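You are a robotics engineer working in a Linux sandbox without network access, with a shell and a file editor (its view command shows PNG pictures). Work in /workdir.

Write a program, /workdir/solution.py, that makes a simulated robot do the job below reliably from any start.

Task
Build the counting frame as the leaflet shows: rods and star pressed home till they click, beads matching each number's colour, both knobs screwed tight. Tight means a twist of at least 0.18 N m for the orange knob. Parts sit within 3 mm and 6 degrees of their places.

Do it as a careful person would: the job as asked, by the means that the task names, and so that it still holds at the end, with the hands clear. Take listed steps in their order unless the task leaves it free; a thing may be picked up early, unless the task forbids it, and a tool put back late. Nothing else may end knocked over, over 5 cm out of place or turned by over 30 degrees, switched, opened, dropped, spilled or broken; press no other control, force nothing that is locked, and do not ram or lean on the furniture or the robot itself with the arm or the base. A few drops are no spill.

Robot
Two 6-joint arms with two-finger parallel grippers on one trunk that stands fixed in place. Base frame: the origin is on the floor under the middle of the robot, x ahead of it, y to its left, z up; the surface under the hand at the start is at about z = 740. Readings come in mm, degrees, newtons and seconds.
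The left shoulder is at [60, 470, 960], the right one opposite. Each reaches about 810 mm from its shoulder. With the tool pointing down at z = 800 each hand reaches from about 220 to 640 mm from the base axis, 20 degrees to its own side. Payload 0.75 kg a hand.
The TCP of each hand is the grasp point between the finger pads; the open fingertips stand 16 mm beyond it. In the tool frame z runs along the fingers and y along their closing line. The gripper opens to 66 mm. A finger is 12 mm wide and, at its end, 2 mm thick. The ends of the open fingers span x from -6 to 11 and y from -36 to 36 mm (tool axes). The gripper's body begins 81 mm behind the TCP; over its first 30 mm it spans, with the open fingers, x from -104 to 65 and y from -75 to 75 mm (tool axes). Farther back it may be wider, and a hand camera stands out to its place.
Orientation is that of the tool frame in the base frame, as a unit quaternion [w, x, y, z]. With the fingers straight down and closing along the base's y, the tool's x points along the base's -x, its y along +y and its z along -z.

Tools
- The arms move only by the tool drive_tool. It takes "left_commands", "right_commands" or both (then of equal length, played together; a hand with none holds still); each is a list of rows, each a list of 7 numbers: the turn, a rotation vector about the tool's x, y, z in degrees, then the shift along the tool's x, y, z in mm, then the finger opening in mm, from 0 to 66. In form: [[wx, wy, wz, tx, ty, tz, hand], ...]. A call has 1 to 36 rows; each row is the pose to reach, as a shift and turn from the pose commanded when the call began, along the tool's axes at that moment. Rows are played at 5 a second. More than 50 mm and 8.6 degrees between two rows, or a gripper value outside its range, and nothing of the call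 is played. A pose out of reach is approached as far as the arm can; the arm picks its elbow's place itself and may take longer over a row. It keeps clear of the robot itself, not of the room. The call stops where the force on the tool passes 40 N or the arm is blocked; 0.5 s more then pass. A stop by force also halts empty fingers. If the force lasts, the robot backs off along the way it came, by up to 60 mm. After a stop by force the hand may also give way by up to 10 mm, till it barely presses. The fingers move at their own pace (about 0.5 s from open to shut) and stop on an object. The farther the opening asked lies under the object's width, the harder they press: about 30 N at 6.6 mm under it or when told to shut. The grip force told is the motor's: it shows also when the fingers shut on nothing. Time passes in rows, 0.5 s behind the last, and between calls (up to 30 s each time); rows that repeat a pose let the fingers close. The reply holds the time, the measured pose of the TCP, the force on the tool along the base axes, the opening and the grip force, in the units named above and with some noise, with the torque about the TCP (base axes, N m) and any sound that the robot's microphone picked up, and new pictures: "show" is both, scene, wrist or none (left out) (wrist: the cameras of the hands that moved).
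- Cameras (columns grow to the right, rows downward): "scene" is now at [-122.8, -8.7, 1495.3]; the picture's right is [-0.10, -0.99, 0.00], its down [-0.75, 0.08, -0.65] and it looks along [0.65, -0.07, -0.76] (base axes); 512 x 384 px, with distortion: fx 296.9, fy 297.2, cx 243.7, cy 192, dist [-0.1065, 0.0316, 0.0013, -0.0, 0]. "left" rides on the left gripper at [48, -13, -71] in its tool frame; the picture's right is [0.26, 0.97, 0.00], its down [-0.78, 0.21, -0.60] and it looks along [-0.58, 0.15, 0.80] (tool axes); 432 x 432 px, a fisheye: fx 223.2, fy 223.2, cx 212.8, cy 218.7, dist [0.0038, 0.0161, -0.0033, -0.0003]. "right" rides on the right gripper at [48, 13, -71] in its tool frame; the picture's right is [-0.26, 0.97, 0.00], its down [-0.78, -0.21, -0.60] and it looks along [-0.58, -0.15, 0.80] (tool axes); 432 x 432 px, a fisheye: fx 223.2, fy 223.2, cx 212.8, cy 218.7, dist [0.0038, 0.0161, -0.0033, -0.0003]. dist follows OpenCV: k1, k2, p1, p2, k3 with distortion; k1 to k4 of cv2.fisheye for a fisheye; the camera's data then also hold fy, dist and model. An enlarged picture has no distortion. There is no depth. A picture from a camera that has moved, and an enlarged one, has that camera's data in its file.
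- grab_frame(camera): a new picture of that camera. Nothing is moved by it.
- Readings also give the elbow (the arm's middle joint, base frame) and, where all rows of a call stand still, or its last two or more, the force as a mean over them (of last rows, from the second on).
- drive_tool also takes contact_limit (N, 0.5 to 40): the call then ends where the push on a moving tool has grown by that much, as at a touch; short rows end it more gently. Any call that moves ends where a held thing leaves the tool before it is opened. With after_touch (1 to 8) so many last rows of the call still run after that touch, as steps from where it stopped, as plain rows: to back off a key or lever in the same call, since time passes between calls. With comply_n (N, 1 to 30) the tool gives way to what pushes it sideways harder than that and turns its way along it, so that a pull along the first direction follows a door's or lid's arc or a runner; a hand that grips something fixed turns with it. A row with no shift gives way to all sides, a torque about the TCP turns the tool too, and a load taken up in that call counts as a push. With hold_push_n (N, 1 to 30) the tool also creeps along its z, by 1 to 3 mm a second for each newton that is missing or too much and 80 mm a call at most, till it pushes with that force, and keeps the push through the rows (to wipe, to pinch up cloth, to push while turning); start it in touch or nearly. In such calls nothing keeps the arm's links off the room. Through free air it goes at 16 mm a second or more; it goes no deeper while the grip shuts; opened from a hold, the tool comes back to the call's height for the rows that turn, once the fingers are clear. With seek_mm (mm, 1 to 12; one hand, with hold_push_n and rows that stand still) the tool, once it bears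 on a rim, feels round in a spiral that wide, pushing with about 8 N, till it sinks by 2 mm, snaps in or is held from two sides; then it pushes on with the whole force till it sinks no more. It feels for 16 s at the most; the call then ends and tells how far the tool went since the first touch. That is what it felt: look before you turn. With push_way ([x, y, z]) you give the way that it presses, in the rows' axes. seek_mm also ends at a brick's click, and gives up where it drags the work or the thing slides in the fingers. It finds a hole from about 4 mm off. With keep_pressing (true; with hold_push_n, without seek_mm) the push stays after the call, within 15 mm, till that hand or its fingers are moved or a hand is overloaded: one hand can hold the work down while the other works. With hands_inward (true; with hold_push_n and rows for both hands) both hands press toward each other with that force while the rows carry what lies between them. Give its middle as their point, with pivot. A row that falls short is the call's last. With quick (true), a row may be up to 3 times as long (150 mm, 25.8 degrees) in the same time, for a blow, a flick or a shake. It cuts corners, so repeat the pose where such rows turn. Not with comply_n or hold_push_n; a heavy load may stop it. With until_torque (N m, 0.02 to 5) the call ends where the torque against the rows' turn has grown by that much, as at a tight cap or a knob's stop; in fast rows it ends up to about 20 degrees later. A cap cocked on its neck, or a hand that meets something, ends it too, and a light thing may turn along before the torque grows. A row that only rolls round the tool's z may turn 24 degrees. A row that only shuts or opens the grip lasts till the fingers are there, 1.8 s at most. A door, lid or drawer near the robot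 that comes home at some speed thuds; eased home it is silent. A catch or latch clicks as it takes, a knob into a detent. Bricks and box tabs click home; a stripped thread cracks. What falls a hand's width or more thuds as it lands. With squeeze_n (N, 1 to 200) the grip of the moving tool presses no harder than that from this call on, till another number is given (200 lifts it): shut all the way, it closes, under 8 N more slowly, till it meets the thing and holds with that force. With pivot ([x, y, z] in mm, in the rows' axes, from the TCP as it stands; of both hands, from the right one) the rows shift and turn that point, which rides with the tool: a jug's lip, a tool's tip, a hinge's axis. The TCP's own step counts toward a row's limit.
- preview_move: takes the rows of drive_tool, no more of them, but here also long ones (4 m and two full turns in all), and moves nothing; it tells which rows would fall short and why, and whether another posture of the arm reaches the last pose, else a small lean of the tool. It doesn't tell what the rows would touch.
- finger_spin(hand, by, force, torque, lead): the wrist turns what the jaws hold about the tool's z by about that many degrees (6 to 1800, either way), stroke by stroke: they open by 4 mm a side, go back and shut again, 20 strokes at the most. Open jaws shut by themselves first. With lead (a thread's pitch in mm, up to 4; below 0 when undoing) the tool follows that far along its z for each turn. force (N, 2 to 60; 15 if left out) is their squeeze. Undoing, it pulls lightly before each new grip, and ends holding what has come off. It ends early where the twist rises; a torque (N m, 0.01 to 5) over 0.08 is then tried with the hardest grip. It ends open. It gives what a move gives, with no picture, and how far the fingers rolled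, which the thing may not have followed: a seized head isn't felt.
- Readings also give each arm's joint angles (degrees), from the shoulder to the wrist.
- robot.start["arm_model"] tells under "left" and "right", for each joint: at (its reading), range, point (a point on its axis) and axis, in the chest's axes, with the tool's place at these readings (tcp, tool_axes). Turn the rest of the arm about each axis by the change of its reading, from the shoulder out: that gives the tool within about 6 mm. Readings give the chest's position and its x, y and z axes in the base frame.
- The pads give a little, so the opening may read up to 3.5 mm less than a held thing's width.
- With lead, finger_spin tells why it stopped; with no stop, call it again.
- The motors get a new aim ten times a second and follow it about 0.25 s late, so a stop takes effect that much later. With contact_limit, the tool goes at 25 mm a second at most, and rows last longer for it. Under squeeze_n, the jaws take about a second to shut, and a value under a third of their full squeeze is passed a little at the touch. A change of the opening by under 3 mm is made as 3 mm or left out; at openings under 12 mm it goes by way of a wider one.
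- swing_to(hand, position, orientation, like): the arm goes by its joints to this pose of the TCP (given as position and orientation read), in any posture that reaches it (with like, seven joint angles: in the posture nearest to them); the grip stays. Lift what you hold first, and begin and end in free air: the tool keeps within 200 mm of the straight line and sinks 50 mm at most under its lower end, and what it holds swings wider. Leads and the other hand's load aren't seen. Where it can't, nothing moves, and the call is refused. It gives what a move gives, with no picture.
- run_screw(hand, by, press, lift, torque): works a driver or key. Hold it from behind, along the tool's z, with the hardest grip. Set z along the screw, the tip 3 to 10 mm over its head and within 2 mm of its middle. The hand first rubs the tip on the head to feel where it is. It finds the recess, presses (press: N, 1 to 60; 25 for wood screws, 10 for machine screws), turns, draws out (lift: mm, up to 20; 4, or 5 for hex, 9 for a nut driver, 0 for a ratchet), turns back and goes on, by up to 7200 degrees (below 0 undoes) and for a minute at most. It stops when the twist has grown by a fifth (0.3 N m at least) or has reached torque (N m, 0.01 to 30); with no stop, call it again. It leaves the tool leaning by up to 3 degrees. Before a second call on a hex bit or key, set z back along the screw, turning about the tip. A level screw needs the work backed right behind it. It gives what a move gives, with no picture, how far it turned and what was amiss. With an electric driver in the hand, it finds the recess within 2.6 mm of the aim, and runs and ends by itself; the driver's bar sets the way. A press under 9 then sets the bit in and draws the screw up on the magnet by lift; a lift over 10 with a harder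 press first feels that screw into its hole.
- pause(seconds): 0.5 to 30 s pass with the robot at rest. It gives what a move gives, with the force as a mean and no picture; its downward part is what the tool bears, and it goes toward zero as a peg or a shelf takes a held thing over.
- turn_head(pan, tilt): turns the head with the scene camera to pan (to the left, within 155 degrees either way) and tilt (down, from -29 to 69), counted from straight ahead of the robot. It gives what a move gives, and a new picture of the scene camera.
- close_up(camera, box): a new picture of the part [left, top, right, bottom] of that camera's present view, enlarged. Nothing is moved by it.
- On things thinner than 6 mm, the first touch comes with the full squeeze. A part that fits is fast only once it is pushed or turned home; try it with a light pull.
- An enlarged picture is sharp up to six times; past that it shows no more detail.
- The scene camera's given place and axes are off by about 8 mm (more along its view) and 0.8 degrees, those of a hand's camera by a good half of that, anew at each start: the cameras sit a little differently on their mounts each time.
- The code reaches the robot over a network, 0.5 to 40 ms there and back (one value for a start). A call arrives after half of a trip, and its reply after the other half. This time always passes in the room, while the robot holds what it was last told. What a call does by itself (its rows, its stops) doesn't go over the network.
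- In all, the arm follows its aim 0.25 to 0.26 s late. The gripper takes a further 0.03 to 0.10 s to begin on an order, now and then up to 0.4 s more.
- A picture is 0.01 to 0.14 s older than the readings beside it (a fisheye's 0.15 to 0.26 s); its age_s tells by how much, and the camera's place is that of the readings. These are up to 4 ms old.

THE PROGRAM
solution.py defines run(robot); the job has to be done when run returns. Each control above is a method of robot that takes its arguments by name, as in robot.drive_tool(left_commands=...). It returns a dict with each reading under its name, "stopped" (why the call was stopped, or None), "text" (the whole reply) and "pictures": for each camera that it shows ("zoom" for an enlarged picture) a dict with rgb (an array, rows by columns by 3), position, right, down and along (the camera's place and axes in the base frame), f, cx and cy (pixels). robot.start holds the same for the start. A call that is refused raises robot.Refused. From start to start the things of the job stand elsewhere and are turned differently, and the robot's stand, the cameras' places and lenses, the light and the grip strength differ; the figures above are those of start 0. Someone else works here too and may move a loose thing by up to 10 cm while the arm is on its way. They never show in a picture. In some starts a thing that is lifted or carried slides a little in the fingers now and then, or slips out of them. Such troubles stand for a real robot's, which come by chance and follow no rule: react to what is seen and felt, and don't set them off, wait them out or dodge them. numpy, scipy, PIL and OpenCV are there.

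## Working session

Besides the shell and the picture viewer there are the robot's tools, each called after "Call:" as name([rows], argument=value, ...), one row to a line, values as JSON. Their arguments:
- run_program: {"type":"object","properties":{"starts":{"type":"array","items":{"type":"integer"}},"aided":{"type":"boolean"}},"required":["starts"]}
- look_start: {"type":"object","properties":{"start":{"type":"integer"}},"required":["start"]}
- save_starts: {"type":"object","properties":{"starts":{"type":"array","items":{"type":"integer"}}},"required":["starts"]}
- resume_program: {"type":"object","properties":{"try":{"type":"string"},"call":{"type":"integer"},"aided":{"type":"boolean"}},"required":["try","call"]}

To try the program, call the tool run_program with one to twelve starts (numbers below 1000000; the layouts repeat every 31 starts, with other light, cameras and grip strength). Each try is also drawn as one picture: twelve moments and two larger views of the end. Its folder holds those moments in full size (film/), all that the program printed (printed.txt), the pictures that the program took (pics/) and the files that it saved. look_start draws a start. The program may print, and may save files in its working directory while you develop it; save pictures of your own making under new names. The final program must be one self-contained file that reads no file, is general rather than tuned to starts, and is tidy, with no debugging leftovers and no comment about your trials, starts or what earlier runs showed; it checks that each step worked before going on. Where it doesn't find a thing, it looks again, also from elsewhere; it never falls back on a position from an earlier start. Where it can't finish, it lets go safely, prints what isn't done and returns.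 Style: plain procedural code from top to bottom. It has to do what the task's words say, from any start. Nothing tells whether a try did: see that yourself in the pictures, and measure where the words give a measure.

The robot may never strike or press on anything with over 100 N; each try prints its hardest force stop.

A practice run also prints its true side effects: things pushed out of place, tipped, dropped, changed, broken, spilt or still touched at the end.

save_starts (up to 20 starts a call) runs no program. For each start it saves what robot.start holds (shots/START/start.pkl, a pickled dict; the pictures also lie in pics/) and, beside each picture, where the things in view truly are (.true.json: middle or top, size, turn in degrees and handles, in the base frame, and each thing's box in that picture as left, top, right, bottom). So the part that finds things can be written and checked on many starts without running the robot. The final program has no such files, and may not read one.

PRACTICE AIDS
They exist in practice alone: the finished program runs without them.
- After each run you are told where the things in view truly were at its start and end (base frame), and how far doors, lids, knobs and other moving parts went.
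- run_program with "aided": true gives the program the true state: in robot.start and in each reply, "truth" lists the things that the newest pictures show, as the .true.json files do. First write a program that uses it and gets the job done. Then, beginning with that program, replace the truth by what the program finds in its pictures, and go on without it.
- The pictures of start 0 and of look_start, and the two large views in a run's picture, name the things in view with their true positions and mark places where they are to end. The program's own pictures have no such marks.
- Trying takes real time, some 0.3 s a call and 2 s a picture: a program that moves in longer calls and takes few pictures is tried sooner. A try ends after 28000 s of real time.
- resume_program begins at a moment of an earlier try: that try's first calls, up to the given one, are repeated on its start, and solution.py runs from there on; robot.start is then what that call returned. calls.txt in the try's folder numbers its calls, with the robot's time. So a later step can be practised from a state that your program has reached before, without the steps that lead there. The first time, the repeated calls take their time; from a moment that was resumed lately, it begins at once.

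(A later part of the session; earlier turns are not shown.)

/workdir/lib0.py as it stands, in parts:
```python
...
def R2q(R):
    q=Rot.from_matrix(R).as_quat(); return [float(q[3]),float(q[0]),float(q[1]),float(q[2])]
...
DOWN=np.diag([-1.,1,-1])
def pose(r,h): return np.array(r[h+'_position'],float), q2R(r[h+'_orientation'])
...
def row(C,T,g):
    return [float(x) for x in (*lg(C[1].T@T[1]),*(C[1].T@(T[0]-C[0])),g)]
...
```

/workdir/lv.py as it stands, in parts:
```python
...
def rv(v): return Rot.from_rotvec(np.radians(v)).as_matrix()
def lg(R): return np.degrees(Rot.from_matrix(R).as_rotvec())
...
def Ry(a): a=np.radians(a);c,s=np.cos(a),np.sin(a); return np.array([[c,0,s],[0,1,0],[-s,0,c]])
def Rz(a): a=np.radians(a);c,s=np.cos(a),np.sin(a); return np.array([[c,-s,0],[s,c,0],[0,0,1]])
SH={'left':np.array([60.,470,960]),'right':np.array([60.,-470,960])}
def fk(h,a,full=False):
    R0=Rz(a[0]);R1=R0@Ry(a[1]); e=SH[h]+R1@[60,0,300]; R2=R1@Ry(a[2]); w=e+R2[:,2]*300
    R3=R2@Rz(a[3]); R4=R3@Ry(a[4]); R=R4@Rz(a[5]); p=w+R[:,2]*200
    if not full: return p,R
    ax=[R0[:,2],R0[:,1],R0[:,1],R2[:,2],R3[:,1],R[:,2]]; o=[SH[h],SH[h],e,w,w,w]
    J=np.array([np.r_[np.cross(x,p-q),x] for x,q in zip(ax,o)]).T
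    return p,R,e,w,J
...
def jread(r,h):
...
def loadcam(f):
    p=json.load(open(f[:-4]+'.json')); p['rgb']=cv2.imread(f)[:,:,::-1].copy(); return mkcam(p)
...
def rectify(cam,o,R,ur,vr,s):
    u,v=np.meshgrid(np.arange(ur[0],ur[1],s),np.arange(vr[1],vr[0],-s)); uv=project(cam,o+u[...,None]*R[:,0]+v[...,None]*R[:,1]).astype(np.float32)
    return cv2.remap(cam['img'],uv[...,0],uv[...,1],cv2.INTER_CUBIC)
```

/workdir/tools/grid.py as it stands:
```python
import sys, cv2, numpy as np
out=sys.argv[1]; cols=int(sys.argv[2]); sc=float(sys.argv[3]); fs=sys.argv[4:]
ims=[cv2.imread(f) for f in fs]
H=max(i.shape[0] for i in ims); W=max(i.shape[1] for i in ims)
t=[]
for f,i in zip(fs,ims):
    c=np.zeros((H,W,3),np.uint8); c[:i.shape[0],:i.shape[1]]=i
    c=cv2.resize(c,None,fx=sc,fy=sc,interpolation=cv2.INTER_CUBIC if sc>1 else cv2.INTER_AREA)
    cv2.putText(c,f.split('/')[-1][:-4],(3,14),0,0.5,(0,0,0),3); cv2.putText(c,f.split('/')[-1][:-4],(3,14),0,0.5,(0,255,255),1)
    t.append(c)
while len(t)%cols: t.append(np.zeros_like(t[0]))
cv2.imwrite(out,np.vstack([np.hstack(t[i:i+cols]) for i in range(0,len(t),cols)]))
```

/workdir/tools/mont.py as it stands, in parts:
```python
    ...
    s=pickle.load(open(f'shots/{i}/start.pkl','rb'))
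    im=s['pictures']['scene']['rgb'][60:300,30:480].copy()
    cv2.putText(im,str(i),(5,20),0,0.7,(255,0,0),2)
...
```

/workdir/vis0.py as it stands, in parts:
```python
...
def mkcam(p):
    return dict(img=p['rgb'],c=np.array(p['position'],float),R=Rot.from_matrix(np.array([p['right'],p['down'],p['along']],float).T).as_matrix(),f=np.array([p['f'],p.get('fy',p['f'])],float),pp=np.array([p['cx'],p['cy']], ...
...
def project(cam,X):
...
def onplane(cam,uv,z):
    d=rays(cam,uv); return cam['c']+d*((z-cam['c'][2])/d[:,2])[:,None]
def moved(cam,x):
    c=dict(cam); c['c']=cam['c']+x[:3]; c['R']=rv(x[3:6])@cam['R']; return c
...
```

View /workdir/view/a.png

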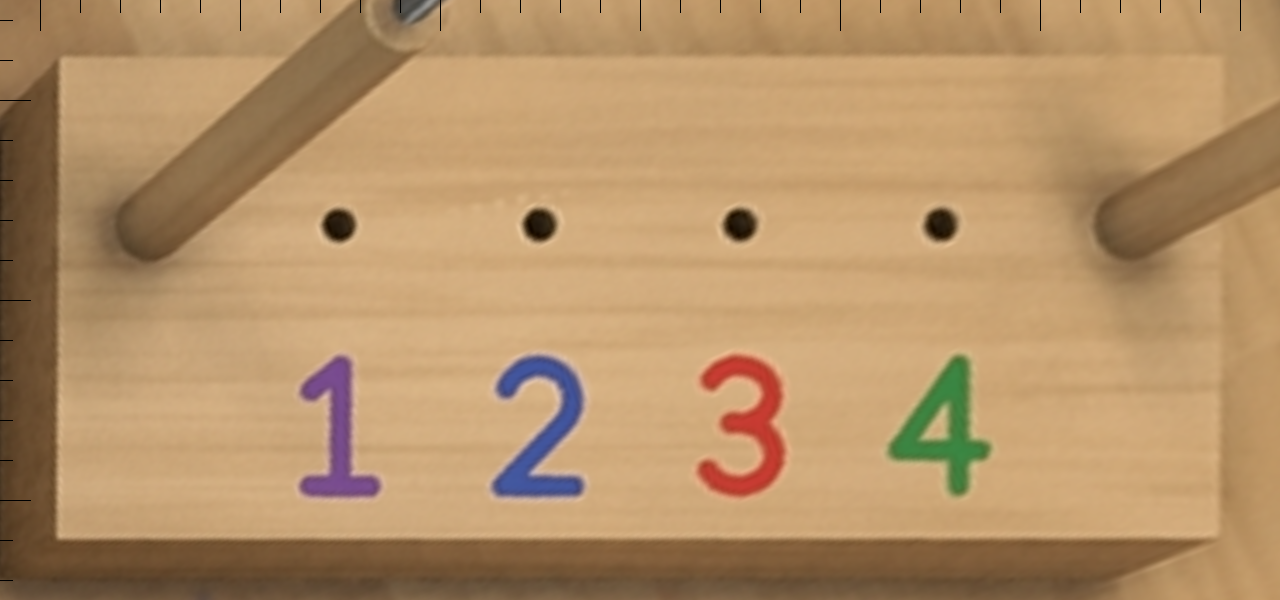

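```bash
cd /workdir; cat >> vis0.py <<'E'
HUES={'purple':(255,305,0.30),'blue':(200,245,0.35),'red':(345,372,0.55),'green':(85,165,0.30),'orange':(12,30,0.72),'yellow':(36,58,0.66)}
def hsv(img): return cv2.cvtColor(np.ascontiguousarray(img,np.float32)/255,cv2.COLOR_RGB2HSV)
def hue_mask(h,name):
    lo,hi,s=HUES[name]; return ((h[...,0]-lo)%360<hi-lo)&(h[...,1]>s)&(h[...,2]>0.12)
def blobs(mask,amin=6):
    n,l,st,ce=cv2.connectedComponentsWithStats(mask.astype(np.uint8)); k=np.nonzero(st[1:,4]>=amin)[0]+1
    return ce[k],st[k,4]
def sample(img,uv):
    uv=uv.astype(np.float32); return cv2.remap(img,uv[...,0],uv[...,1],cv2.INTER_LINEAR,borderMode=cv2.BORDER_REPLICATE)
def segdist(P,line):
    A=line[:-1];D=line[1:]-A; t=np.clip(((P[:,None]-A)*D).sum(2)/(D*D).sum(1),0,1)
    return np.linalg.norm(P[:,None]-A-t[...,None]*D,axis=2).min(1)
def outline(lines,r,step=2.0):
    P=[];N=[]
    for L in lines:
        for a,b in zip(L[:-1],L[1:]):
            d=b-a; l=np.linalg.norm(d); n=np.array([-d[1],d[0]])/l; k=max(1,int(round(l/step)))
            for t in (np.arange(k)+.5)/k: P+=[a+t*d+n*r,a+t*d-n*r]; N+=[n,-n]
        for a in L:
            for t in np.arange(8)*np.pi/4+0.2: n=np.array([np.cos(t),np.sin(t)]); P.append(a+n*r); N.append(n)
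    P=np.array(P);N=np.array(N); k=np.min([segdist(P+N*0.8,L) for L in lines],axis=0)>r+0.79
    return P[k],N[k]
def flat(P,N,z=0):
    o=np.zeros((len(P),1)); return np.c_[P,o+z],np.c_[N,o],np.c_[-N[:,1],N[:,0],o]
def circle(c,r,n=24):
    t=np.arange(n)*2*np.pi/n; N=np.c_[np.cos(t),np.sin(t)]; return flat(np.array(c[:2])+r*N,N,c[2])
def search(cam,P,N,T,w,reach):
    """For edge points P (outward N, tangent T): pixel of the best edge along the normal, the normal, the edge's strength, colours inside/outside."""
    uv=project(cam,P); t=project(cam,P+T*0.2)-uv; t/=np.linalg.norm(t,axis=1)[:,None]+1e-9; n=np.c_[-t[:,1],t[:,0]]
    n*=np.sign(((project(cam,P+N*0.2)-uv)*n).sum(1))[:,None]
    s=np.arange(-reach-2,reach+2.1,0.5); G=uv[:,None]+s[:,None]*n[:,None]
    if 'fl' not in cam: cam['fl']=cv2.GaussianBlur(cam['img'].astype(np.float32),(0,0),0.6)
    pr=sum(sample(cam['fl'],G+k*t[:,None]) for k in(-1,0,1))/3
    g=(pr[:,4:]-pr[:,:-4]); s=s[2:-2]
    sc=np.where(np.abs(w).sum(1)[:,None]>0,(g*w[:,None]).sum(2),np.linalg.norm(g,axis=2))
    i=np.argmax((sc*np.exp(-0.5*(s/(reach+1))**2))[:,1:-1],1)+1; k=np.arange(len(P))
    for _ in range(2): i=np.clip(i+np.argmax(np.c_[sc[k,i-1],sc[k,i],sc[k,i+1]],1)-1,1,len(s)-2)
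    a,b,c=sc[k,i-1],sc[k,i],sc[k,i+1]; d=s[i]+0.25*(a-c)/np.minimum(a-2*b+c,-1e-6)
    H,W=cam['img'].shape[:2]; good=(b>=a)&(b>=c)&(uv>3).all(1)&(uv<[W-4,H-4]).all(1)
    d=np.where(good,d,0); e=uv+d[:,None]*n
    return e,n,b*good,sample(cam['fl'],(e-1.5*n)[None])[0],sample(cam['fl'],(e+2*n)[None])[0]
E
cat lib0.py vis0.py > lv.py; cat > tools/cal1.py <<'E'
import sys; sys.path[:0]=['/workdir','/workdir/tools']
from lv import *
def px(l,x0): l=np.array(l,float); return np.c_[(l[:,0]-x0)/4,74.4-l[:,1]/4+32]
S=[[px([(311,390),(341,366),(341,486)],340),px([(311,486),(370,486)],340)],
[px([(507,388),(513,377),(524,369),(540,366),(556,370),(568,381),(573,400),(570,413),(562,427),(503,486),(573,486)],540)],
[px([(711,379),(723,369),(740,366),(756,370),(767,380),(771,394),(767,409),(756,419),(742,423),(730,423)],740),px([(742,423),(758,427),(770,439),(774,456),(769,472),(757,482),(740,486),(721,482),(708,469)],740)],
[px([(959,486),(959,366),(900,450),(980,450)],940)]]
COLS=['purple','blue','red','green']; INK=np.array([[115,65,135],[55,80,155],[195,55,45],[55,130,60.]]); WOOD=np.array([210,165,115.])
def model(S,r=2.7,rh=4.2):
    out=[]
    for i,L in enumerate(S):
        P,N=outline(L,r); w=WOOD-INK[i]; out.append((*flat(P+[50*i-75,-32],N),np.tile(w/np.linalg.norm(w),(len(P),1)),np.full(len(P),i)))
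        out.append((*circle([50*i-75,18,0],rh,16),np.tile([.7,.6,.4],(16,1)),np.full(16,4+i)))
    return [np.concatenate(x) for x in zip(*out)]
B0=np.array([506,61,765.]);RB=Rz(-25)
def refine(cam,M,reaches=(4,2,1.5),ret=False):
    P,N,T,w,kind=M; P=P@RB.T+B0;N=N@RB.T;T=T@RB.T
    for reach in reaches:
        e,n,st,ci,co=search(cam,P,N,T,w,reach); g=(st>15)&(co.max(1)>90)
        if g.sum()<60: return None
        s=least_squares(lambda x:((project(moved(cam,x),P[g])-e[g])*n[g]).sum(1),np.zeros(6),loss='soft_l1',f_scale=0.3); cam=moved(cam,s.x)
    cov=np.linalg.inv(s.jac.T@s.jac)*np.mean(s.fun**2)
    return cam,g,e,np.sqrt(np.mean(s.fun**2)),np.sqrt(np.diag(cov))
def coarse(cam,M):
    P,N,T,w,kind=M; C=np.array([P[kind==i].mean(0) for i in range(4)])@RB.T+B0; h=hsv(cam['img']); uv=project(cam,C)
    B=[blobs(hue_mask(h,c),8)[0] for c in COLS]; best=(9e9,)
    for i in range(4):
        for b in B[i]:
            d=b-uv[i]
            if np.linalg.norm(d)>cam['f'][0]*0.2: continue
            ds=[np.linalg.norm(B[j]-uv[j]-d,axis=1) if len(B[j]) else np.array([999]) for j in range(4)]; lim=cam['f'][0]*0.025
            c=sum(min(x.min(),lim) for x in ds)
            if c<best[0]: best=(c,[(j,B[j][ds[j].argmin()]) for j in range(4) if ds[j].min()<lim])
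    if len(best)<2 or len(best[1])<4: return None
    k=[j for j,_ in best[1]]; o=np.array([b for _,b in best[1]])
    s=least_squares(lambda x:np.r_[(project(moved(cam,x),C[k])-o).ravel()/(cam['f'][0]*0.003),x/[8,8,8,3,3,3]],np.zeros(6))
    return moved(cam,s.x)
if __name__=='__main__':
    D=pickle.load(open('runs/008_start0/d1.pkl','rb')); M=model(S); Z=[]
    for h,r,p,z in D:
        if z is None: continue
        cam=mkcam(z); c=coarse(cam,M)
        o=c and refine(c,M,(8,5,3,2,1.5))
        if o: print(h,o[1].sum(),round(o[3],2),o[0]['c']-cam['c'],lg(o[0]['R']@cam['R'].T),o[4]); Z.append(o[0])
    for it in range(6):
        E=[];K=[]
        for i,c in enumerate(Z):
            o=refine(c,M,(2,1.5)); Z[i]=o[0]; E.append(((onplane(o[0],o[2][o[1]],B0[2])-B0)@RB)[:,:2]); K.append(M[4][o[1]])
        E=np.concatenate(E);K=np.concatenate(K)
        for i in range(4):
            pts=E[K==i]-[50*i-75,-32]; sp=np.cumsum([len(l) for l in S[i]])[:-1]; x0=np.concatenate(S[i]).ravel()
            s=least_squares(lambda x:np.r_[np.min([segdist(pts,l) for l in np.split(x[1:].reshape(-1,2),sp)],0)-x[0],(x[1:]-x0)*0.3],np.r_[2.7,x0],loss='soft_l1',f_scale=0.2)
            S[i]=np.split(s.x[1:].reshape(-1,2),sp)
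            hp=E[K==4+i]; t=least_squares(lambda x:np.linalg.norm(hp-x[:2],axis=1)-x[2],[50*i-75,18,4.2],loss='soft_l1',f_scale=0.2)
            if it==5: print(i,s.x[0].round(2),np.std(s.fun).round(3),[l.round(1).tolist() for l in S[i]],t.x)
        M=model(S)
    pickle.dump((S,Z),open('strokes.pkl','wb'))
E
python3 tools/cal1.py
```

```text
left 338 0.24 [-0.24  2.26 -9.09] [-0.03  0.19 -2.91] [0.13 0.23 0.26 0.04 0.04 0.01]
left 331 0.24 [ 4.6   0.98 -7.89] [-1.47  0.79 -3.27] [0.27 0.21 0.24 0.05 0.04 0.03]
left 338 0.22 [ 5.78  0.97 -7.78] [-1.39  0.51 -3.52] [0.3  0.21 0.24 0.04 0.04 0.03]
left 321 0.21 [ 1.84  1.67 -7.26] [ 0.05  0.41 -2.7 ] [0.12 0.18 0.21 0.03 0.03 0.02]
right 338 0.24 [ 9.92  1.29 -9.88] [-1.76  1.03  1.14] [0.25 0.16 0.15 0.03 0.03 0.03]
right 338 0.25 [ 6.1   4.79 -9.54] [-1.91  1.55  1.18] [0.27 0.19 0.24 0.05 0.04 0.03]
0 2.71 0.045 [[[-7.0, 8.9], [0.4, 14.9], [0.3, -15.0]], [[-7.0, -15.0], [7.7, -15.0]]] [-75.11  18.03   4.19]
1 2.69 0.059 [[[-8.2, 9.5], [-6.2, 12.6], [-3.4, 14.3], [0.2, 15.0], [3.8, 14.0], [7.0, 11.3], [8.3, 7.4], [8.1, 4.1], [6.5, 1.2], [-9.1, -15.0], [8.4, -15.1]]] [-25.06  18.     4.18]
2 2.69 0.074 [[[-7.2, 11.4], [-4.6, 13.9], [0.0, 15.0], [3.6, 14.2], [7.0, 11.6], [8.2, 6.9], [6.7, 3.8], [4.3, 1.7], [0.9, 0.5], [-2.1, 0.6]], [[0.4, 0.7], [4.4, -0.4], [7.8, -3.4], [8.8, -8.4], [6.9, -12.0], [3.9, -14.3], [-1.1, -15.2], [-5.1, -13.9], [-7.9, -11.3]]] [24.99 17.97  4.17]
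3 2.69 0.058 [[[4.6, -14.9], [4.7, 14.8], [-10.4, -6.2], [9.9, -6.2]]] [75.04 17.96  4.15]
```

```bash
cd /workdir; cat > tools/cal2.py <<'E'
from cal1 import *
S,Z=pickle.load(open('strokes.pkl','rb')); M=model(S)
D=pickle.load(open('runs/008_start0/d1.pkl','rb')); O=[]
for h,r,p,z in D:
    cam=mkcam(p); c=coarse(cam,M); o=c and refine(c,M,(3,2,1.5,1.5))
    if o and o[1].sum()>200 and o[3]<0.5:
        del o[0]['fl'],o[0]['img'],cam['img']; O.append((h,jread(r,h),cam,o[0],o[4]))
        if len(O)<5 or 32<len(O)<36: print(h,o[1].sum(),round(o[3],2),o[0]['c']-cam['c'],lg(o[0]['R']@cam['R'].T),o[4])
pickle.dump(O,open('cal.pkl','wb')); print(len(O))
E
python3 tools/cal2.py
cat > tools/cal3.py <<'E'
from cal1 import *
O=pickle.load(open('cal.pkl','rb'))
def grav(h,a):
    p,R,e,w,J=fk(h,a,True); S=SH[h]; ms=[((S+e)/2,0.8,1),((e+w)/2,0.7,2),(w+R[:,2]*70,0.7,5)]; o=[S,S,e,w,w,w]
    return np.array([sum(m*9.81*np.dot(J[3:,j],np.cross(c-o[j],[0,0,-1]))/1000 for c,m,l in ms if l>=j) for j in range(6)])
def pred(h,a,cam,x,lev):
    p,R=fk(h,a); mc=R.T@(cam['c']-p); mR=R.T@cam['R']
    d=x[:6].copy()
    if lev>=1: d+=x[12:18]*grav(h,a)
    if lev>=2: d+=x[18:24]*np.radians(a-[0,0,80,0,80,0])
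    p,R=fk(h,a+d); return p+R@(mc+x[6:9]),R@rv(x[9:12])@mR
for lev in (0,1,2):
    def f(X,raw=False):
        out=[]
        for h,a,cam,tc,sd in O:
            x=X[:24] if h=='left' else X[24:48]; c,R=pred(h,a,cam,x,lev); Q=rv([0,0,X[51]])
            tcR=Q@tc['R']; tcc=Q@(tc['c']-B0)+B0+X[48:51]
            dist=tcR.T@(B0+X[48:51]-tcc)
            out.append(np.r_[c+R@dist-(B0+X[48:51]),lg(R@tcR.T)])
        out=np.array(out)
        if raw: return out
        pr=np.r_[[3]*6,[3]*3,[.5]*3,[1]*6,[1]*6]
        return np.r_[(out/[.5,.5,.7,.15,.15,.1]).ravel(),X[:24]/pr,X[24:48]/pr,X[48:52]/[.3,.3,1,.3]]
    s=least_squares(f,np.zeros(52),loss='soft_l1'); e=f(s.x,True); L=np.array([o[0]=='left' for o in O])
    print('lev',lev,'rms',e[L].std(0),e[~L].std(0),'base',s.x[48:])
    for x in (s.x[:24],s.x[24:48]): print('  off',x[:6],'mount',x[6:12],'\n  sag',x[12:18],'gain',x[18:])
E
python3 tools/cal3.py
```

```text
left 339 0.28 [ 7.63  2.8  -7.98] [-1.83  1.06 -3.38] [1.22 0.97 1.16 0.22 0.17 0.12]
left 339 0.27 [ 7.32  0.66 -5.83] [-0.85 -0.23 -3.09] [0.94 0.6  0.85 0.17 0.13 0.11]
left 336 0.28 [ 7.2  -1.92 -6.5 ] [-1.2  -0.87 -2.81] [0.97 0.51 0.7  0.14 0.11 0.13]
left 339 0.26 [ 4.6   1.85 -4.69] [-0.51  0.89 -3.12] [0.68 0.92 0.76 0.21 0.14 0.06]
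17
lev 0 rms [0.45 0.37 0.49 0.18 0.1  0.1 ] [0.44 0.26 1.03 0.21 0.23 0.1 ] base [-0.53 -0.03  0.47 -0.53]
  off [ 0.47  0.6  -0.36 -1.43  0.1   4.43] mount [ 1.65  3.2   2.49 -0.38 -0.09  0.01] 
  sag [ 0. -0. -0. -0. -0. -0.] gain [-0.  0.  0. -0.  0.  0.]
  off [-0.55  0.54  0.09 -0.05  1.25 -1.49] mount [-7.31 -4.37  6.84 -0.22 -0.16  0.01] 
  sag [ 0. -0. -0. -0.  0.  0.] gain [ 0.  0. -0. -0.  0.  0.]
lev 1 rms [0.4  0.32 0.55 0.18 0.11 0.09] [0.17 0.3  0.25 0.15 0.22 0.09] base [-0.17  0.08  0.32 -0.53]
  off [ 0.51  0.46  1.01 -1.44  0.15  4.46] mount [ 1.66  3.23  2.78 -0.38 -0.08  0.01] 
  sag [-0.    0.03 -0.48  0.    0.53  0.  ] gain [-0.  0. -0. -0. -0. -0.]
  off [-0.57  1.26  0.83 -0.09  1.34 -1.49] mount [-6.86 -4.52  7.19 -0.27 -0.23  0.01] 
  sag [ 0.   -0.09 -0.34 -0.03  0.76  0.  ] gain [-0.  0.  0. -0.  0.  0.]
lev 2 rms [0.36 0.23 0.39 0.15 0.12 0.04] [0.12 0.31 0.29 0.15 0.22 0.09] base [-0.08  0.03  0.12 -0.46]
  off [ 0.39  0.2  -0.28 -1.44 -0.04  4.31] mount [ 1.76  2.73  1.11 -0.39 -0.05  0.01] 
  sag [-0.    0.09 -0.04 -0.05 -0.   -0.  ] gain [-0.19  0.1   0.45  0.36  0.26  0.11]
  off [-0.43  1.58  0.19 -0.1   1.26 -1.56] mount [-6.5  -4.73  7.13 -0.3  -0.18  0.01] 
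  sag [-0.   -0.14 -0.14 -0.05 -0.01  0.  ] gain [-0.16  0.13 -0.15  0.04 -0.4   0.03]
```

```bash
cd /workdir; cat >> tools/cal3.py <<'E'
    if lev==0: pickle.dump(s.x,open('x0.pkl','wb'))
E
python3 tools/cal3.py >/dev/null; cat > tools/cal2b.py <<'E'
from cal1 import *
S,Z=pickle.load(open('strokes.pkl','rb')); M=model(S); X=pickle.load(open('x0.pkl','rb'))
D=pickle.load(open('runs/008_start0/d1.pkl','rb')); O=[]
for h,r,p,z in D:
    cam=mkcam(p); a=jread(r,h); x=X[:24] if h=='left' else X[24:48]
    P,R=fk(h,a); mc=R.T@(cam['c']-P); mR=R.T@cam['R']; P,R=fk(h,a+x[:6]); c=dict(cam); Q=rv([0,0,-X[51]]); c['c']=Q@(P+R@(mc+x[6:9])-B0-X[48:51])+B0; c['R']=Q@R@rv(x[9:12])@mR
    o=refine(c,M,(4,3,2,1.5,1.5))
    if o and o[1].sum()>200 and o[3]<0.5:
        del o[0]['fl'],o[0]['img'],cam['img']; O.append((h,a,cam,o[0],o[4]))
    else: print(h,o and (o[1].sum(),o[3].round(2)),end=';')
pickle.dump(O,open('cal.pkl','wb')); print(len(O))
E
python3 tools/cal2b.py; python3 tools/cal3.py;  python3 tools/cal2b.py; python3 tools/cal3.py
```

```text
90
lev 0 rms [0.5  0.44 0.67 0.19 0.19 0.17] [0.77 0.87 0.97 0.2  0.15 0.11] base [-3.08 -0.    3.53 -0.55]
  off [ 0.31  0.27 -0.06 -1.37  0.14  4.14] mount [ 2.    2.21  0.47 -0.39 -0.12  0.03] 
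  sag [ 0. -0. -0. -0.  0. -0.] gain [ 0.  0. -0.  0.  0. -0.]
  off [-0.4   0.12  0.05 -0.09  1.69 -1.23] mount [-6.84 -3.24  6.8  -0.16 -0.09  0.02] 
  sag [-0. -0.  0. -0. -0.  0.] gain [ 0.  0. -0.  0.  0.  0.]
lev 1 rms [0.49 0.46 0.53 0.2  0.19 0.17] [0.67 0.71 0.69 0.16 0.14 0.12] base [-1.8   1.04  1.6  -0.5 ]
  off [ 0.46  0.16  0.05 -1.37  0.01  4.24] mount [ 2.    2.58  1.48 -0.38 -0.12  0.03] 
  sag [ 0.    0.02 -0.01  0.13  0.13  0.  ] gain [0. 0. 0. 0. 0. 0.]
  off [-0.44  0.72  1.05 -0.08  1.71 -1.31] mount [-6.98 -3.53  9.06 -0.2  -0.1   0.01] 
  sag [-0.   -0.05 -0.46  0.78  1.38 -0.  ] gain [ 0.  0.  0. -0.  0. -0.]
lev 2 rms [0.54 0.39 0.46 0.21 0.18 0.06] [0.59 0.66 0.66 0.16 0.16 0.08] base [-0.35  0.11  0.4  -0.53]
  off [ 0.38  0.41 -1.14 -1.39 -0.03  4.33] mount [ 2.06  2.7   0.59 -0.39 -0.09  0.02] 
  sag [-0.    0.05  0.25 -0.56 -0.03 -0.  ] gain [-0.17  0.26  0.5   0.14  0.33  0.1 ]
  off [-0.65  0.84  0.82 -0.07  1.59 -1.42] mount [-7.14 -3.9  10.39 -0.22 -0.11  0.01] 
  sag [-0.   -0.12 -0.33  0.22  3.02  0.  ] gain [ 0.07  0.46  0.27 -0.31  0.57 -0.05]
90
lev 0 rms [0.5  0.45 0.67 0.2  0.18 0.17] [0.77 0.87 0.97 0.2  0.15 0.11] base [-3.07  0.    3.51 -0.55]
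  off [ 0.32  0.27 -0.06 -1.38  0.14  4.15] mount [ 2.    2.23  0.48 -0.39 -0.12  0.03] 
  sag [ 0.  0.  0.  0. -0. -0.] gain [ 0.  0.  0.  0. -0. -0.]
  off [-0.4   0.12  0.05 -0.09  1.68 -1.22] mount [-6.85 -3.25  6.81 -0.17 -0.09  0.02] 
  sag [-0.  0. -0. -0. -0. -0.] gain [-0.  0. -0. -0. -0.  0.]
lev 1 rms [0.49 0.46 0.53 0.2  0.18 0.17] [0.67 0.71 0.69 0.16 0.14 0.12] base [-1.79  1.05  1.59 -0.5 ]
  off [ 0.47  0.16  0.05 -1.37  0.    4.24] mount [ 2.01  2.59  1.49 -0.37 -0.12  0.03] 
  sag [ 0.    0.02 -0.01  0.14  0.13  0.  ] gain [ 0.  0. -0.  0. -0. -0.]
  off [-0.44  0.72  1.05 -0.08  1.71 -1.3 ] mount [-6.99 -3.54  9.07 -0.2  -0.1   0.01] 
  sag [ 0.   -0.05 -0.46  0.77  1.38  0.  ] gain [-0. -0.  0. -0.  0.  0.]
lev 2 rms [0.54 0.39 0.46 0.21 0.18 0.06] [0.59 0.66 0.66 0.16 0.16 0.08] base [-0.34  0.11  0.4  -0.53]
  off [ 0.38  0.41 -1.14 -1.39 -0.04  4.34] mount [ 2.07  2.71  0.58 -0.39 -0.09  0.02] 
  sag [ 0.    0.05  0.25 -0.57 -0.02 -0.  ] gain [-0.18  0.26  0.5   0.14  0.33  0.1 ]
  off [-0.65  0.84  0.82 -0.07  1.59 -1.42] mount [-7.14 -3.91 10.39 -0.22 -0.11  0.01] 
  sag [-0.   -0.12 -0.33  0.22  3.02 -0.  ] gain [ 0.07  0.46  0.27 -0.31  0.57 -0.05]
```

```bash
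cd /workdir; cat > tools/cal4.py <<'E'
from cal1 import *
O=pickle.load(open('cal.pkl','rb'))
def grav(h,a):
    p,R,e,w,J=fk(h,a,True); S=SH[h]; ms=[((S+e)/2,0.8,1),((e+w)/2,0.7,2),(w+R[:,2]*70,0.7,5)]; o=[S,S,e,w,w,w]
    return np.array([sum(m*9.81*np.dot(J[3:,j],np.cross(c-o[j],[0,0,-1]))/1000 for c,m,l in ms if l>=j) for j in range(6)])
G=[grav(o[0],o[1]) for o in O]; DIR=[np.sign(O[i][1]-O[i-1][1]) for i in range(len(O))]
FE={'sag':lambda i,a:G[i],'gain':lambda i,a:np.radians(a),'dir':lambda i,a:DIR[i],'sgn':lambda i,a:np.tanh(G[i]/0.05),'sin':lambda i,a:np.sin(np.radians(a)),'cos':lambda i,a:np.cos(np.radians(a)),'sin2':lambda i,a:np.sin(2*np.radians(a)),'cos2':lambda i,a:np.cos(2*np.radians(a))}
def fk2(h,a,g):
    R0=rv([g[3],g[4],0])@Rz(a[0]);R1=R0@Ry(a[1]); e=SH[h]+g[:3]+R1@[60,0,300+g[5]]; R2=R1@Ry(a[2]); w=e+R2[:,2]*(300+g[6])
    R=R2@Rz(a[3])@Ry(a[4])@Rz(a[5]); return w+R[:,2]*200,R
for fe,geo in (([],0),([],1),(['sag'],0),(['dir'],0),(['sgn'],0),(['gain'],0),(['sin','cos'],0),(['sag','dir','sgn'],0),(['sag','dir','sgn'],1),(['sag','dir','sgn','sin','cos'],0)):
    n=19+6*len(fe); F=[np.array([FE[k](i,o[1]) for k in fe]).reshape(-1,6) for i,o in enumerate(O)]; L=np.array([o[0]=='left' for o in O])
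    for m in (L,~L):
        mu=np.mean([F[i] for i in np.nonzero(m)[0]],0)
        for i in np.nonzero(m)[0]: F[i]=F[i]-mu
    pre=[]
    for h,a,cam,tc,sd in O: p,R=fk(h,a); pre.append((R.T@(cam['c']-p),R.T@cam['R']))
    def f(X,raw=False):
        out=[];Rs=[]; Q=Rz(X[-1])
        MR=[rv(X[9:12]),rv(X[n+9:n+12])]
        for i,(h,a,cam,tc,sd) in enumerate(O):
            x=X[:n] if h=='left' else X[n:2*n]; p,R=fk2(h,a+x[:6]+(x[19:].reshape(-1,6)*F[i]).sum(0),x[12:19]) if geo else fk(h,a+x[:6]+(x[19:].reshape(-1,6)*F[i]).sum(0))
            c=p+R@(pre[i][0]+x[6:9]); R=R@MR[h!='left']@pre[i][1]
            out.append(c+R@tc['R'].T@(B0-tc['c'])-B0-X[-4:-1]); Rs.append(R@tc['R'].T@Q.T)
        out=np.c_[out,lg(np.array(Rs))]
        if raw: return out
        pr=np.r_[[3]*6,[4]*3,[.5]*3,3,3,3,.5,.5,2,2,[1]*(n-19)]
        return np.r_[(out/[.2,.2,.3,.15,.15,.07]).ravel(),X[:n]/pr,X[n:2*n]/pr,X[-4:]/[.3,.3,1,.3]]
    s=least_squares(f,np.zeros(2*n+4),max_nfev=6); e=f(s.x,True)
    print(fe,geo,'rms',e[L].std(0),e[~L].std(0),'base',s.x[-4:])
    if len(fe)>=3 or geo:
        for x in (s.x[:n],s.x[n:2*n]): print('  off',x[:6],'mount',x[6:12],'geo',x[12:19] if geo else '','\n   ',*[f'{k} {v}' for k,v in zip(fe,x[19:].reshape(-1,6))])
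E
time python3 tools/cal4.py
```

```text
[] 0 rms [0.46 0.42 0.67 0.19 0.19 0.17] [0.69 0.76 0.97 0.2  0.17 0.11] base [-2.74 -0.03  4.53 -0.43]
[] 1 rms [0.41 0.3  0.5  0.2  0.18 0.16] [0.61 0.68 0.64 0.25 0.21 0.12] base [-0.01  0.03  1.05 -0.31]
  off [ 0.42 -0.3   0.07 -1.45  0.01  3.88] mount [ 1.71  2.72  4.97 -0.34 -0.33  0.19] geo [0.37 0.74 1.12 0.63 0.4  3.03 0.67] 
   
  off [-0.38  1.49 -0.77 -0.06  2.36 -1.61] mount [-7.62 -3.32  3.09 -0.18  0.13  0.2 ] geo [  0.87  -3.76 -10.6    1.06  -0.84   1.06   3.21] 
   
['sag'] 0 rms [0.44 0.4  0.53 0.2  0.19 0.18] [0.58 0.61 0.66 0.17 0.17 0.13] base [-1.44  1.82  2.42 -0.33]
['dir'] 0 rms [0.47 0.4  0.65 0.19 0.19 0.14] [0.69 0.76 0.91 0.18 0.16 0.11] base [-2.35  0.31  3.82 -0.39]
['sgn'] 0 rms [0.46 0.4  0.69 0.2  0.19 0.17] [0.69 0.76 0.95 0.2  0.17 0.12] base [-2.7  -0.15  5.   -0.44]
['gain'] 0 rms [0.51 0.35 0.53 0.2  0.2  0.09] [0.6  0.6  0.67 0.2  0.22 0.1 ] base [-0.57  1.53  5.   -0.34]
['sin', 'cos'] 0 rms [0.43 0.36 0.53 0.22 0.18 0.09] [0.55 0.56 0.59 0.19 0.2  0.09] base [-0.48  1.13  4.49 -0.4 ]
['sag', 'dir', 'sgn'] 0 rms [0.45 0.4  0.54 0.2  0.19 0.14] [0.55 0.62 0.66 0.17 0.17 0.12] base [-1.32  1.81  2.11 -0.34]
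  off [ 0.58  0.2   0.17 -1.4  -0.08  4.  ] mount [ 2.    2.58  1.28 -0.38 -0.1   0.24] geo  
    sag [-0.    0.04 -0.04 -0.01 -0.43 -0.  ] dir [ 0.02  0.   -0.    0.02 -0.02  0.1 ] sgn [ 0.   -0.    0.   -0.04  0.05  0.  ]
  off [-0.46  0.79 -0.9  -0.05  2.03 -1.55] mount [-7.05 -3.77  7.02 -0.2  -0.11  0.07] geo  
    sag [-0.   -0.07 -0.76  1.39  1.34 -0.  ] dir [ 0.   -0.02 -0.01 -0.02  0.01 -0.02] sgn [ 0.    0.   -0.   -0.12 -0.04  0.  ]
['sag', 'dir', 'sgn'] 1 rms [0.41 0.3  0.47 0.2  0.19 0.13] [0.53 0.58 0.61 0.21 0.18 0.12] base [-0.03  0.03  0.87 -0.32]
  off [ 0.42 -0.78  0.45 -1.43 -0.01  3.88] mount [ 1.81  2.73  3.72 -0.32 -0.31  0.19] geo [ 0.9   0.25 -0.4   0.71  0.48  2.14  2.18] 
    sag [ 0.    0.08 -0.13 -0.54 -0.53  0.  ] dir [ 0.01  0.01  0.01  0.   -0.01  0.08] sgn [-0.   -0.   -0.   -0.04  0.04 -0.  ]
  off [-0.36  1.44 -1.18 -0.06  2.28 -1.47] mount [-7.27 -3.36  3.86 -0.17 -0.    0.08] geo [ 1.71 -3.14 -7.42  0.6  -0.46  0.83  0.44] 
    sag [-0.   -0.07 -0.65  1.1   0.64  0.  ] dir [ 0.   -0.01  0.   -0.02  0.01 -0.01] sgn [ 0.   -0.   -0.   -0.11 -0.03 -0.  ]
['sag', 'dir', 'sgn', 'sin', 'cos'] 0 rms [0.41 0.37 0.47 0.22 0.17 0.08] [0.43 0.56 0.6  0.17 0.18 0.09] base [-0.42  0.89  2.69 -0.4 ]
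  off [ 0.55  0.62 -0.51 -1.37  0.23  4.11] mount [ 1.77  2.79  0.49 -0.38 -0.08  0.15] geo  
    sag [-0.    0.3  -0.01 -1.12 -0.72 -0.  ] dir [ 0.    0.   -0.01  0.02 -0.01  0.01] sgn [-0.   -0.    0.    0.04  0.02  0.  ] sin [ 0.58 -0.83  0.21  0.1   0.12  0.14] cos [-0.63 -0.27 -0.55  0.95 -0.19 -0.03]
  off [-0.56  0.81 -1.   -0.06  2.1  -1.62] mount [-6.9  -3.77  6.84 -0.19 -0.12  0.1 ] geo  
    sag [ 0.   -0.08 -0.98  0.87  4.91 -0.  ] dir [-0.    0.01  0.02 -0.02 -0.    0.01] sgn [-0.    0.    0.   -0.11 -0.07 -0.  ] sin [-0.18 -0.18  1.06 -0.16  0.68 -0.11] cos [-0.08 -1.48 -0.36  1.6  -1.31 -0.11]
real	0m19.261s
user	0m24.080s
sys	0m0.171s
```

```bash
cd /workdir; cat > /tmp/a.py <<'E'
import sys; sys.path[:0]=['/workdir','/workdir/tools']
from lv import *
out=[]
for cam in (loadcam('runs/003_start0/pics/003_scene.png'),mkcam(pickle.load(open('shots/3/start.pkl','rb'))['pictures']['scene'])):
    im=rectify(cam,np.array([0,0,740.]),Rz(-90),(-700,700),(50,850),1.4)
    for x in range(100,850,100): y=int((850-x)/1.4); cv2.line(im,(0,y),(1000,y),(0,200,255)); cv2.putText(im,str(x),(2,y-2),0,0.4,(255,0,0))
    for y in range(-600,700,200): x=int((700-y)/1.4); cv2.line(im,(x,0),(x,600),(0,200,255)); cv2.putText(im,str(y),(x+2,12),0,0.4,(255,0,0))
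    out.append(im)
cv2.imwrite('view/a.png',np.vstack(out)[:,:,::-1])
E
python3 /tmp/a.py
```

```text
(no output)
```

View /workdir/view/a.png

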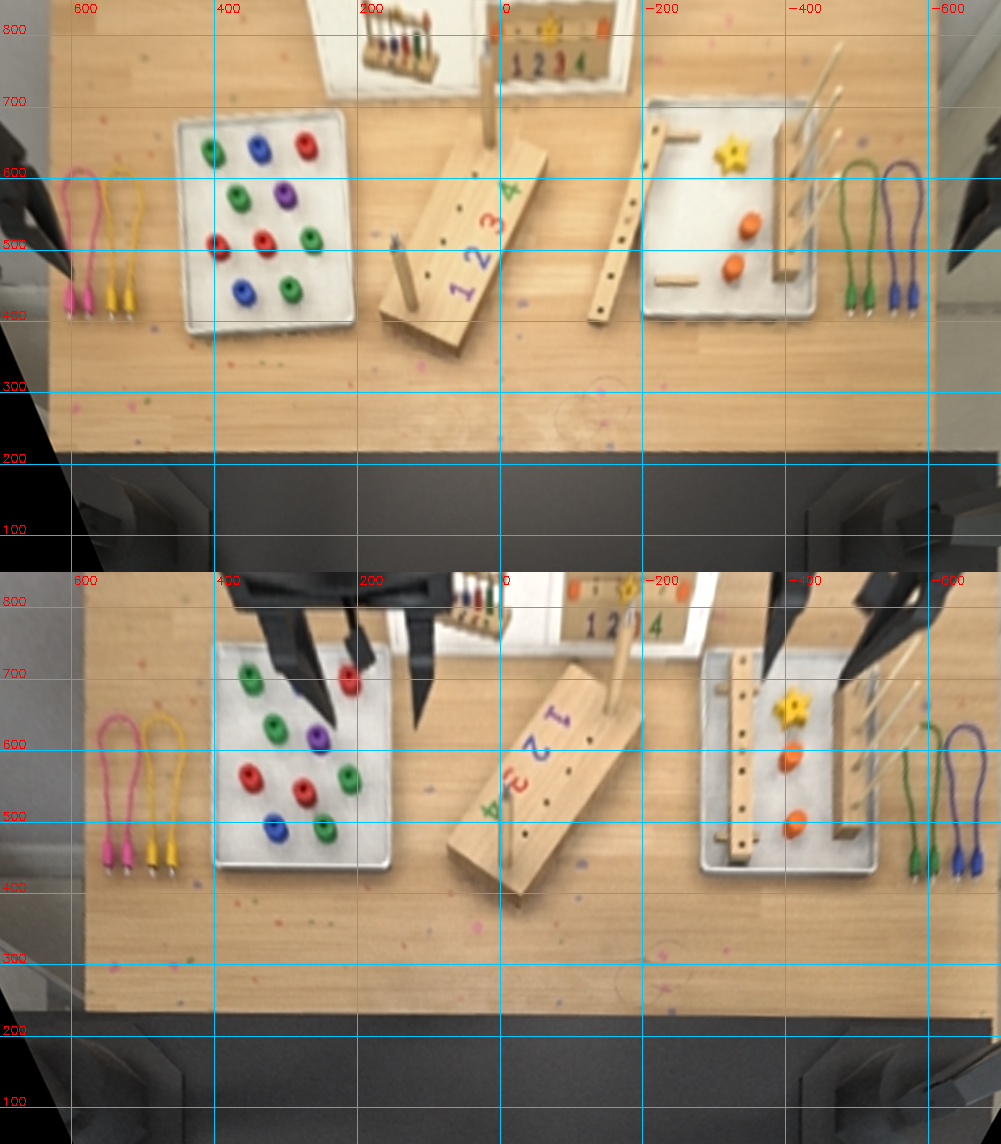

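```bash
cd /workdir; cat > /tmp/a.py <<'E'
import sys; sys.path[:0]=['/workdir','/workdir/tools']
from lv import *
O=pickle.load(open('cal.pkl','rb')); D=pickle.load(open('runs/008_start0/d1.pkl','rb'))
sc=[]
for i,o in enumerate(O):
    c=o[3]; d=np.array([180,0,760])-c['c']; sc.append(d@c['R'][:,2]/np.linalg.norm(d))
out=[]
for i in np.argsort(sc)[::-1][:4]:
    c=dict(O[i][3]); c['img']=D[i][2]['rgb']; print(i,c['c'],sc[i])
    im=rectify(c,np.array([0,0,740.]),Rz(-90),(-300,300),(0,400),1.2)
    for x in range(50,400,50): y=int((400-x)/1.2); cv2.line(im,(0,y),(30,y),(0,200,255)); cv2.putText(im,str(x),(2,y-2),0,0.4,(255,0,0))
    out.append(im)
cv2.imwrite('view/a.png',np.vstack([np.hstack(out[:2]),np.hstack(out[2:])])[:,:,::-1])
E
python3 /tmp/a.py
```

```text
30 [ 528.44  327.84 1017.05] 0.8912161651149711
75 [ 586.66 -206.29 1010.85] 0.8611582368477029
32 [ 476.85  227.69 1066.8 ] 0.8371042753009706
11 [558.99 283.28 968.5 ] 0.8254712640988441
```

View /workdir/view/a.png

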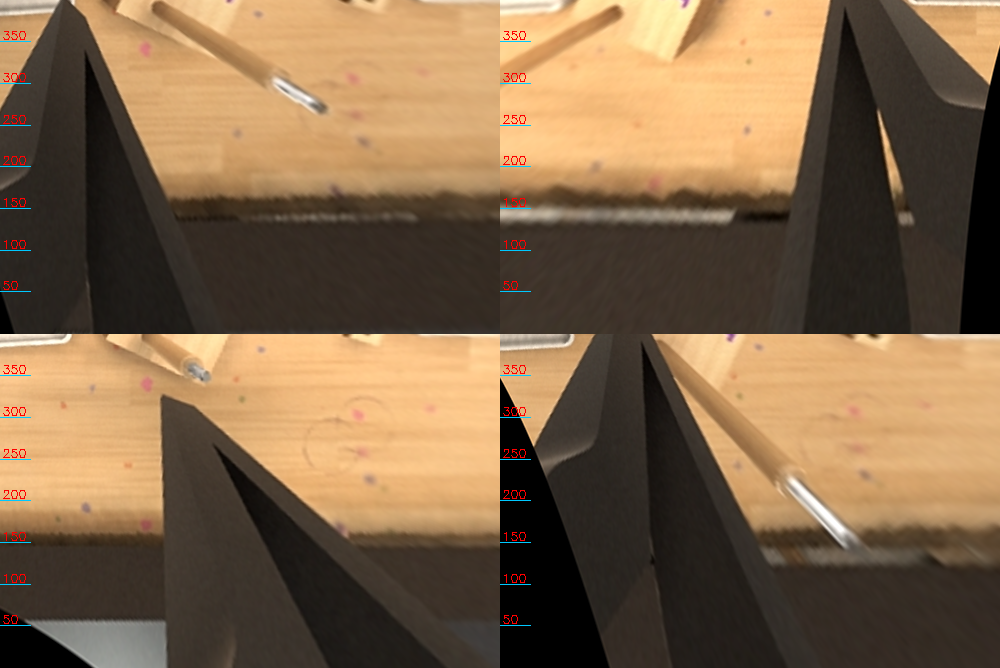

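```bash
cd /workdir; cat > mot0.py <<'E'
class Arm: pass
def mk(robot):
    S={h:dict(cmd=None,g=66.) for h in('left','right')}
    def swing(h,P,R):
        r=robot.swing_to(hand=h,position=list(map(float,P)),orientation=R2q(R)); S[h]['cmd']=(np.array(P,float),R); return r
    def line(h,P,R=None,g=None,v=25,w=6,hold=1,**kw):
        C=S[h]['cmd']; R=C[1] if R is None else R; P=np.array(P,float); g=S[h]['g'] if g is None else g; S[h]['g']=g
        d=lg(R@C[1].T); n=int(max(1,np.ceil(np.linalg.norm(P-C[0])/v),np.ceil(np.linalg.norm(d)/w)))
        rows=[row(C,(C[0]+(P-C[0])*t,rv(d*t)@C[1]),g) for t in (np.arange(n)+1)/n]; rows+=rows[-1:]*hold
        r=robot.drive_tool(**{h+'_commands':rows},**kw); S[h]['cmd']=(P,R); p,Q=pose(r,h)
        print(h,'t',r['clock'],'p',p,'dp',p-P,'dR',lg(Q@R.T),'F',r[h+'_ft_force'],'op',r[h+'_opening'],r[h+'_grasp_force'],r['stopped'],[l for l in r['text'].split('\n') if not l.startswith(('left_','right_','chest','head','clock','left j','right j'))])
        return r
    return S,swing,line
E
cat lib0.py vis0.py mot0.py > solution.py; cat >> solution.py <<'E'
def run(robot):
    S,swing,line=mk(robot)
    def zoom(cam,P,half):
        c=mkcam(robot.start['pictures']['scene']); u=project(c,np.array(P,float)); robot.close_up(camera='scene',box=[int(u[0]-half*4/3),int(u[1]-half),int(u[0]+half*4/3),int(u[1]+half)])
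    swing('right',[250,-420,1050],DOWN)
    c=mkcam(robot.start['pictures']['scene']); P=np.array([330,110,1020.]); v=P-c['c']; v/=np.linalg.norm(v)
    y=np.cross([0,0,1],v); y/=np.linalg.norm(y); z=np.cross(y,v)
    if z[2]>0: z=-z
    for R in (np.array([np.cross(y,z),y,z]).T, np.array([np.cross(v,z),v,z]).T, np.array([np.cross(-v,z),-v,z]).T):
        try: swing('left',P,R); r=robot.pause(seconds=0.5); zoom('scene',P-R[:,2]*70,55)
        except robot.Refused as e: print(e)
    swing('left',[330,150,900],DOWN)
    for g in (66,45,30,20,8,0):
        line('left',[330,150,900],g=g,hold=4); robot.grab_frame(camera='left')
    robot.close_up(camera='left',box=[150,140,280,270])
    line('left',[330,150,950],g=50)
    R=Rz(-25)@DOWN
    line('left',[403,130,950],R); line('left',[403,130,835],R); robot.grab_frame(camera='left'); line('left',[403,130,835],g=0,hold=5); robot.grab_frame(camera='left')
    line('left',[320,160,835],R,v=10); robot.grab_frame(camera='scene')
    line('left',[320,160,835],Rz(-90)@DOWN,w=3); robot.grab_frame(camera='scene')
    line('left',[320,160,835],g=50,hold=4);line('left',[320,160,980]); robot.grab_frame(camera='scene')
E
```

```text
(no output)
```

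Call:
run_program(starts=[0])

```text
start 0: the program ran to its end; ended at 41 s after 37 calls; force stops 0; side effects: none; picture: runs/009_start0/film.png
truly, at the start (base frame, mm): counting frame base middle [506.0, 61.0, 813.0], turned -25.0 degrees; purple bead middle [570.0, 311.0, 754.0], turned -87.0 degrees; blue bead middle [434.0, 369.0, 754.0], turned -87.0 degrees; blue bead middle [634.0, 348.0, 754.0], turned -87.0 degrees; red bead middle [502.0, 340.0, 754.0], turned -87.0 degrees; red bead middle [638.0, 282.0, 754.0], turned -87.0 degrees; red bead middle [498.0, 406.0, 754.0], turned -87.0 degrees; green bead middle [438.0, 304.0, 754.0], turned -87.0 degrees; green bead middle [630.0, 414.0, 754.0], turned -87.0 degrees; green bead middle [506.0, 275.0, 754.0], turned -87.0 degrees; green bead middle [566.0, 377.0, 754.0], turned -87.0 degrees; top rail middle [524.0, -163.0, 761.0], turned -17.0 degrees; bead rod middle [476.0, -383.0, 812.0], turned -90.0 degrees; bead rod middle [526.0, -383.0, 812.0], turned -90.0 degrees; bead rod middle [576.0, -383.0, 812.0], turned -90.0 degrees; bead rod middle [626.0, -384.0, 812.0], turned -90.0 degrees
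truly, at the end (base frame, mm): counting frame base middle [479.0, 82.0, 813.0], turned -24.0 degrees; purple bead middle [570.0, 311.0, 754.0], turned -87.0 degrees; blue bead middle [434.0, 369.0, 754.0], turned -87.0 degrees; blue bead middle [634.0, 348.0, 754.0], turned -87.0 degrees; red bead middle [502.0, 340.0, 754.0], turned -87.0 degrees; red bead middle [498.0, 406.0, 754.0], turned -87.0 degrees; green bead middle [438.0, 304.0, 754.0], turned -87.0 degrees; green bead middle [630.0, 414.0, 754.0], turned -87.0 degrees; green bead middle [506.0, 275.0, 754.0], turned -87.0 degrees; green bead middle [566.0, 377.0, 754.0], turned -87.0 degrees; top rail middle [524.0, -163.0, 761.0], turned -17.0 degrees; bead rod middle [476.0, -383.0, 812.0], turned -90.0 degrees; bead rod middle [526.0, -383.0, 812.0], turned -90.0 degrees; bead rod middle [576.0, -383.0, 812.0], turned -90.0 degrees; bead rod middle [626.0, -384.0, 812.0], turned -90.0 degrees; orange knob middle [462.0, -308.0, 757.0], turned -90.0 degrees
left t 14.7 p [328.4 152.9 883.2] dp [ -1.6   2.9 -16.8] dR [1.72 1.6  0.34] F [3.5, -3.9, -1.3] op 66.0 0.0 None []
left t 16.5 p [328.2 153.  883.6] dp [ -1.8   3.  -16.4] dR [1.83 1.6  0.  ] F [1.3, -1.7, -1.6] op 45.0 0.0 None []
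left t 18.0 p [328.3 153.2 883.7] dp [ -1.7   3.2 -16.3] dR [1.83 1.37 0.11] F [3.0, -3.2, -0.5] op 30.0 0.0 None []
left t 19.7 p [328.2 153.1 884. ] dp [ -1.8   3.1 -16. ] dR [1.83 1.37 0.11] F [1.8, -0.4, -1.6] op 20.0 0.0 None []
left t 21.5 p [328.2 153.2 884.3] dp [ -1.8   3.2 -15.7] dR [1.83 1.37 0.  ] F [1.8, -2.7, -1.7] op 8.0 0.0 None []
left t 23.0 p [328.2 153.1 884.6] dp [ -1.8   3.1 -15.4] dR [1.83 1.37 0.  ] F [1.2, -1.9, -1.6] op 0.0 23.3 None []
left t 24.2 p [328.6 152.6 929.3] dp [ -1.4   2.6 -20.7] dR [2.29 1.83 0.11] F [0.9, -0.2, -2.4] op 50.5 0.0 None []
left t 25.9 p [400.9 130.6 944.8] dp [-2.1  0.6 -5.2] dR [0.3  0.29 0.04] F [-5.1, 3.9, -1.8] op 50.5 0.0 None []
left t 27.6 p [401.4 130.6 832.7] dp [-1.6  0.6 -2.3] dR [0.3  0.29 0.04] F [0.1, 0.4, 1.1] op 50.5 0.0 None []
left t 29.5 p [401.4 130.7 831.8] dp [-1.6  0.7 -3.2] dR [0.3  0.29 0.04] F [-0.2, -0.9, 7.1] op 17.5 30.3 None []
left t 32.4 p [317.6 165.3 819. ] dp [ -2.4   5.3 -16. ] dR [ 1.69  1.27 -0.07] F [1.4, -1.1, 0.4] op 0.0 23.2 stopped in row 10 (left hand): the held thing left the tool; the commanded pose is now the measured one ['stopped in row 10 (left hand): the held thing left the tool; the commanded pose is now the measured one']
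left t 37.5 p [316.8 166.  818.8] dp [ -3.2   6.  -16.2] dR [1.78 1.62 0.32] F [-0.2, -0.1, 0.4] op 0.0 23.0 None []
left t 39.3 p [315.1 164.9 818.9] dp [ -4.9   4.9 -16.1] dR [ 1.94  1.62 -0.32] F [-2.8, 1.2, 1.2] op 49.2 0.0 None []
left t 41.2 p [319.4 161.2 951.4] dp [ -0.6   1.2 -28.6] dR [ 3.16  2.35 -0.16] F [0.4, -1.1, -4.0] op 49.5 0.0 None []
```

```bash
cd /workdir; ls runs/009_start0/pics/*.png | tr '\n' ' ' | sed 's/runs.009_start0.pics.//g'; cd runs/009_start0/pics; Z=$(ls *_zoom.png); L=$(ls *_left.png); python3 /workdir/tools/grid.py /workdir/view/a.png 3 1 $(echo "$Z" | head -3) $(echo "$L" | sed -n '4p;7p;8p;9p') $(echo "$Z" | tail -1) $(ls *_scene.png | sed -n 2p)
```

```text
000_left.png 000_right.png 000_scene.png 004_zoom.png 008_zoom.png 012_zoom.png 015_left.png 018_left.png 020_left.png 022_left.png 024_left.png 027_left.png 028_zoom.png 033_left.png 035_left.png 037_scene.png 040_scene.png 043_scene.png 
```

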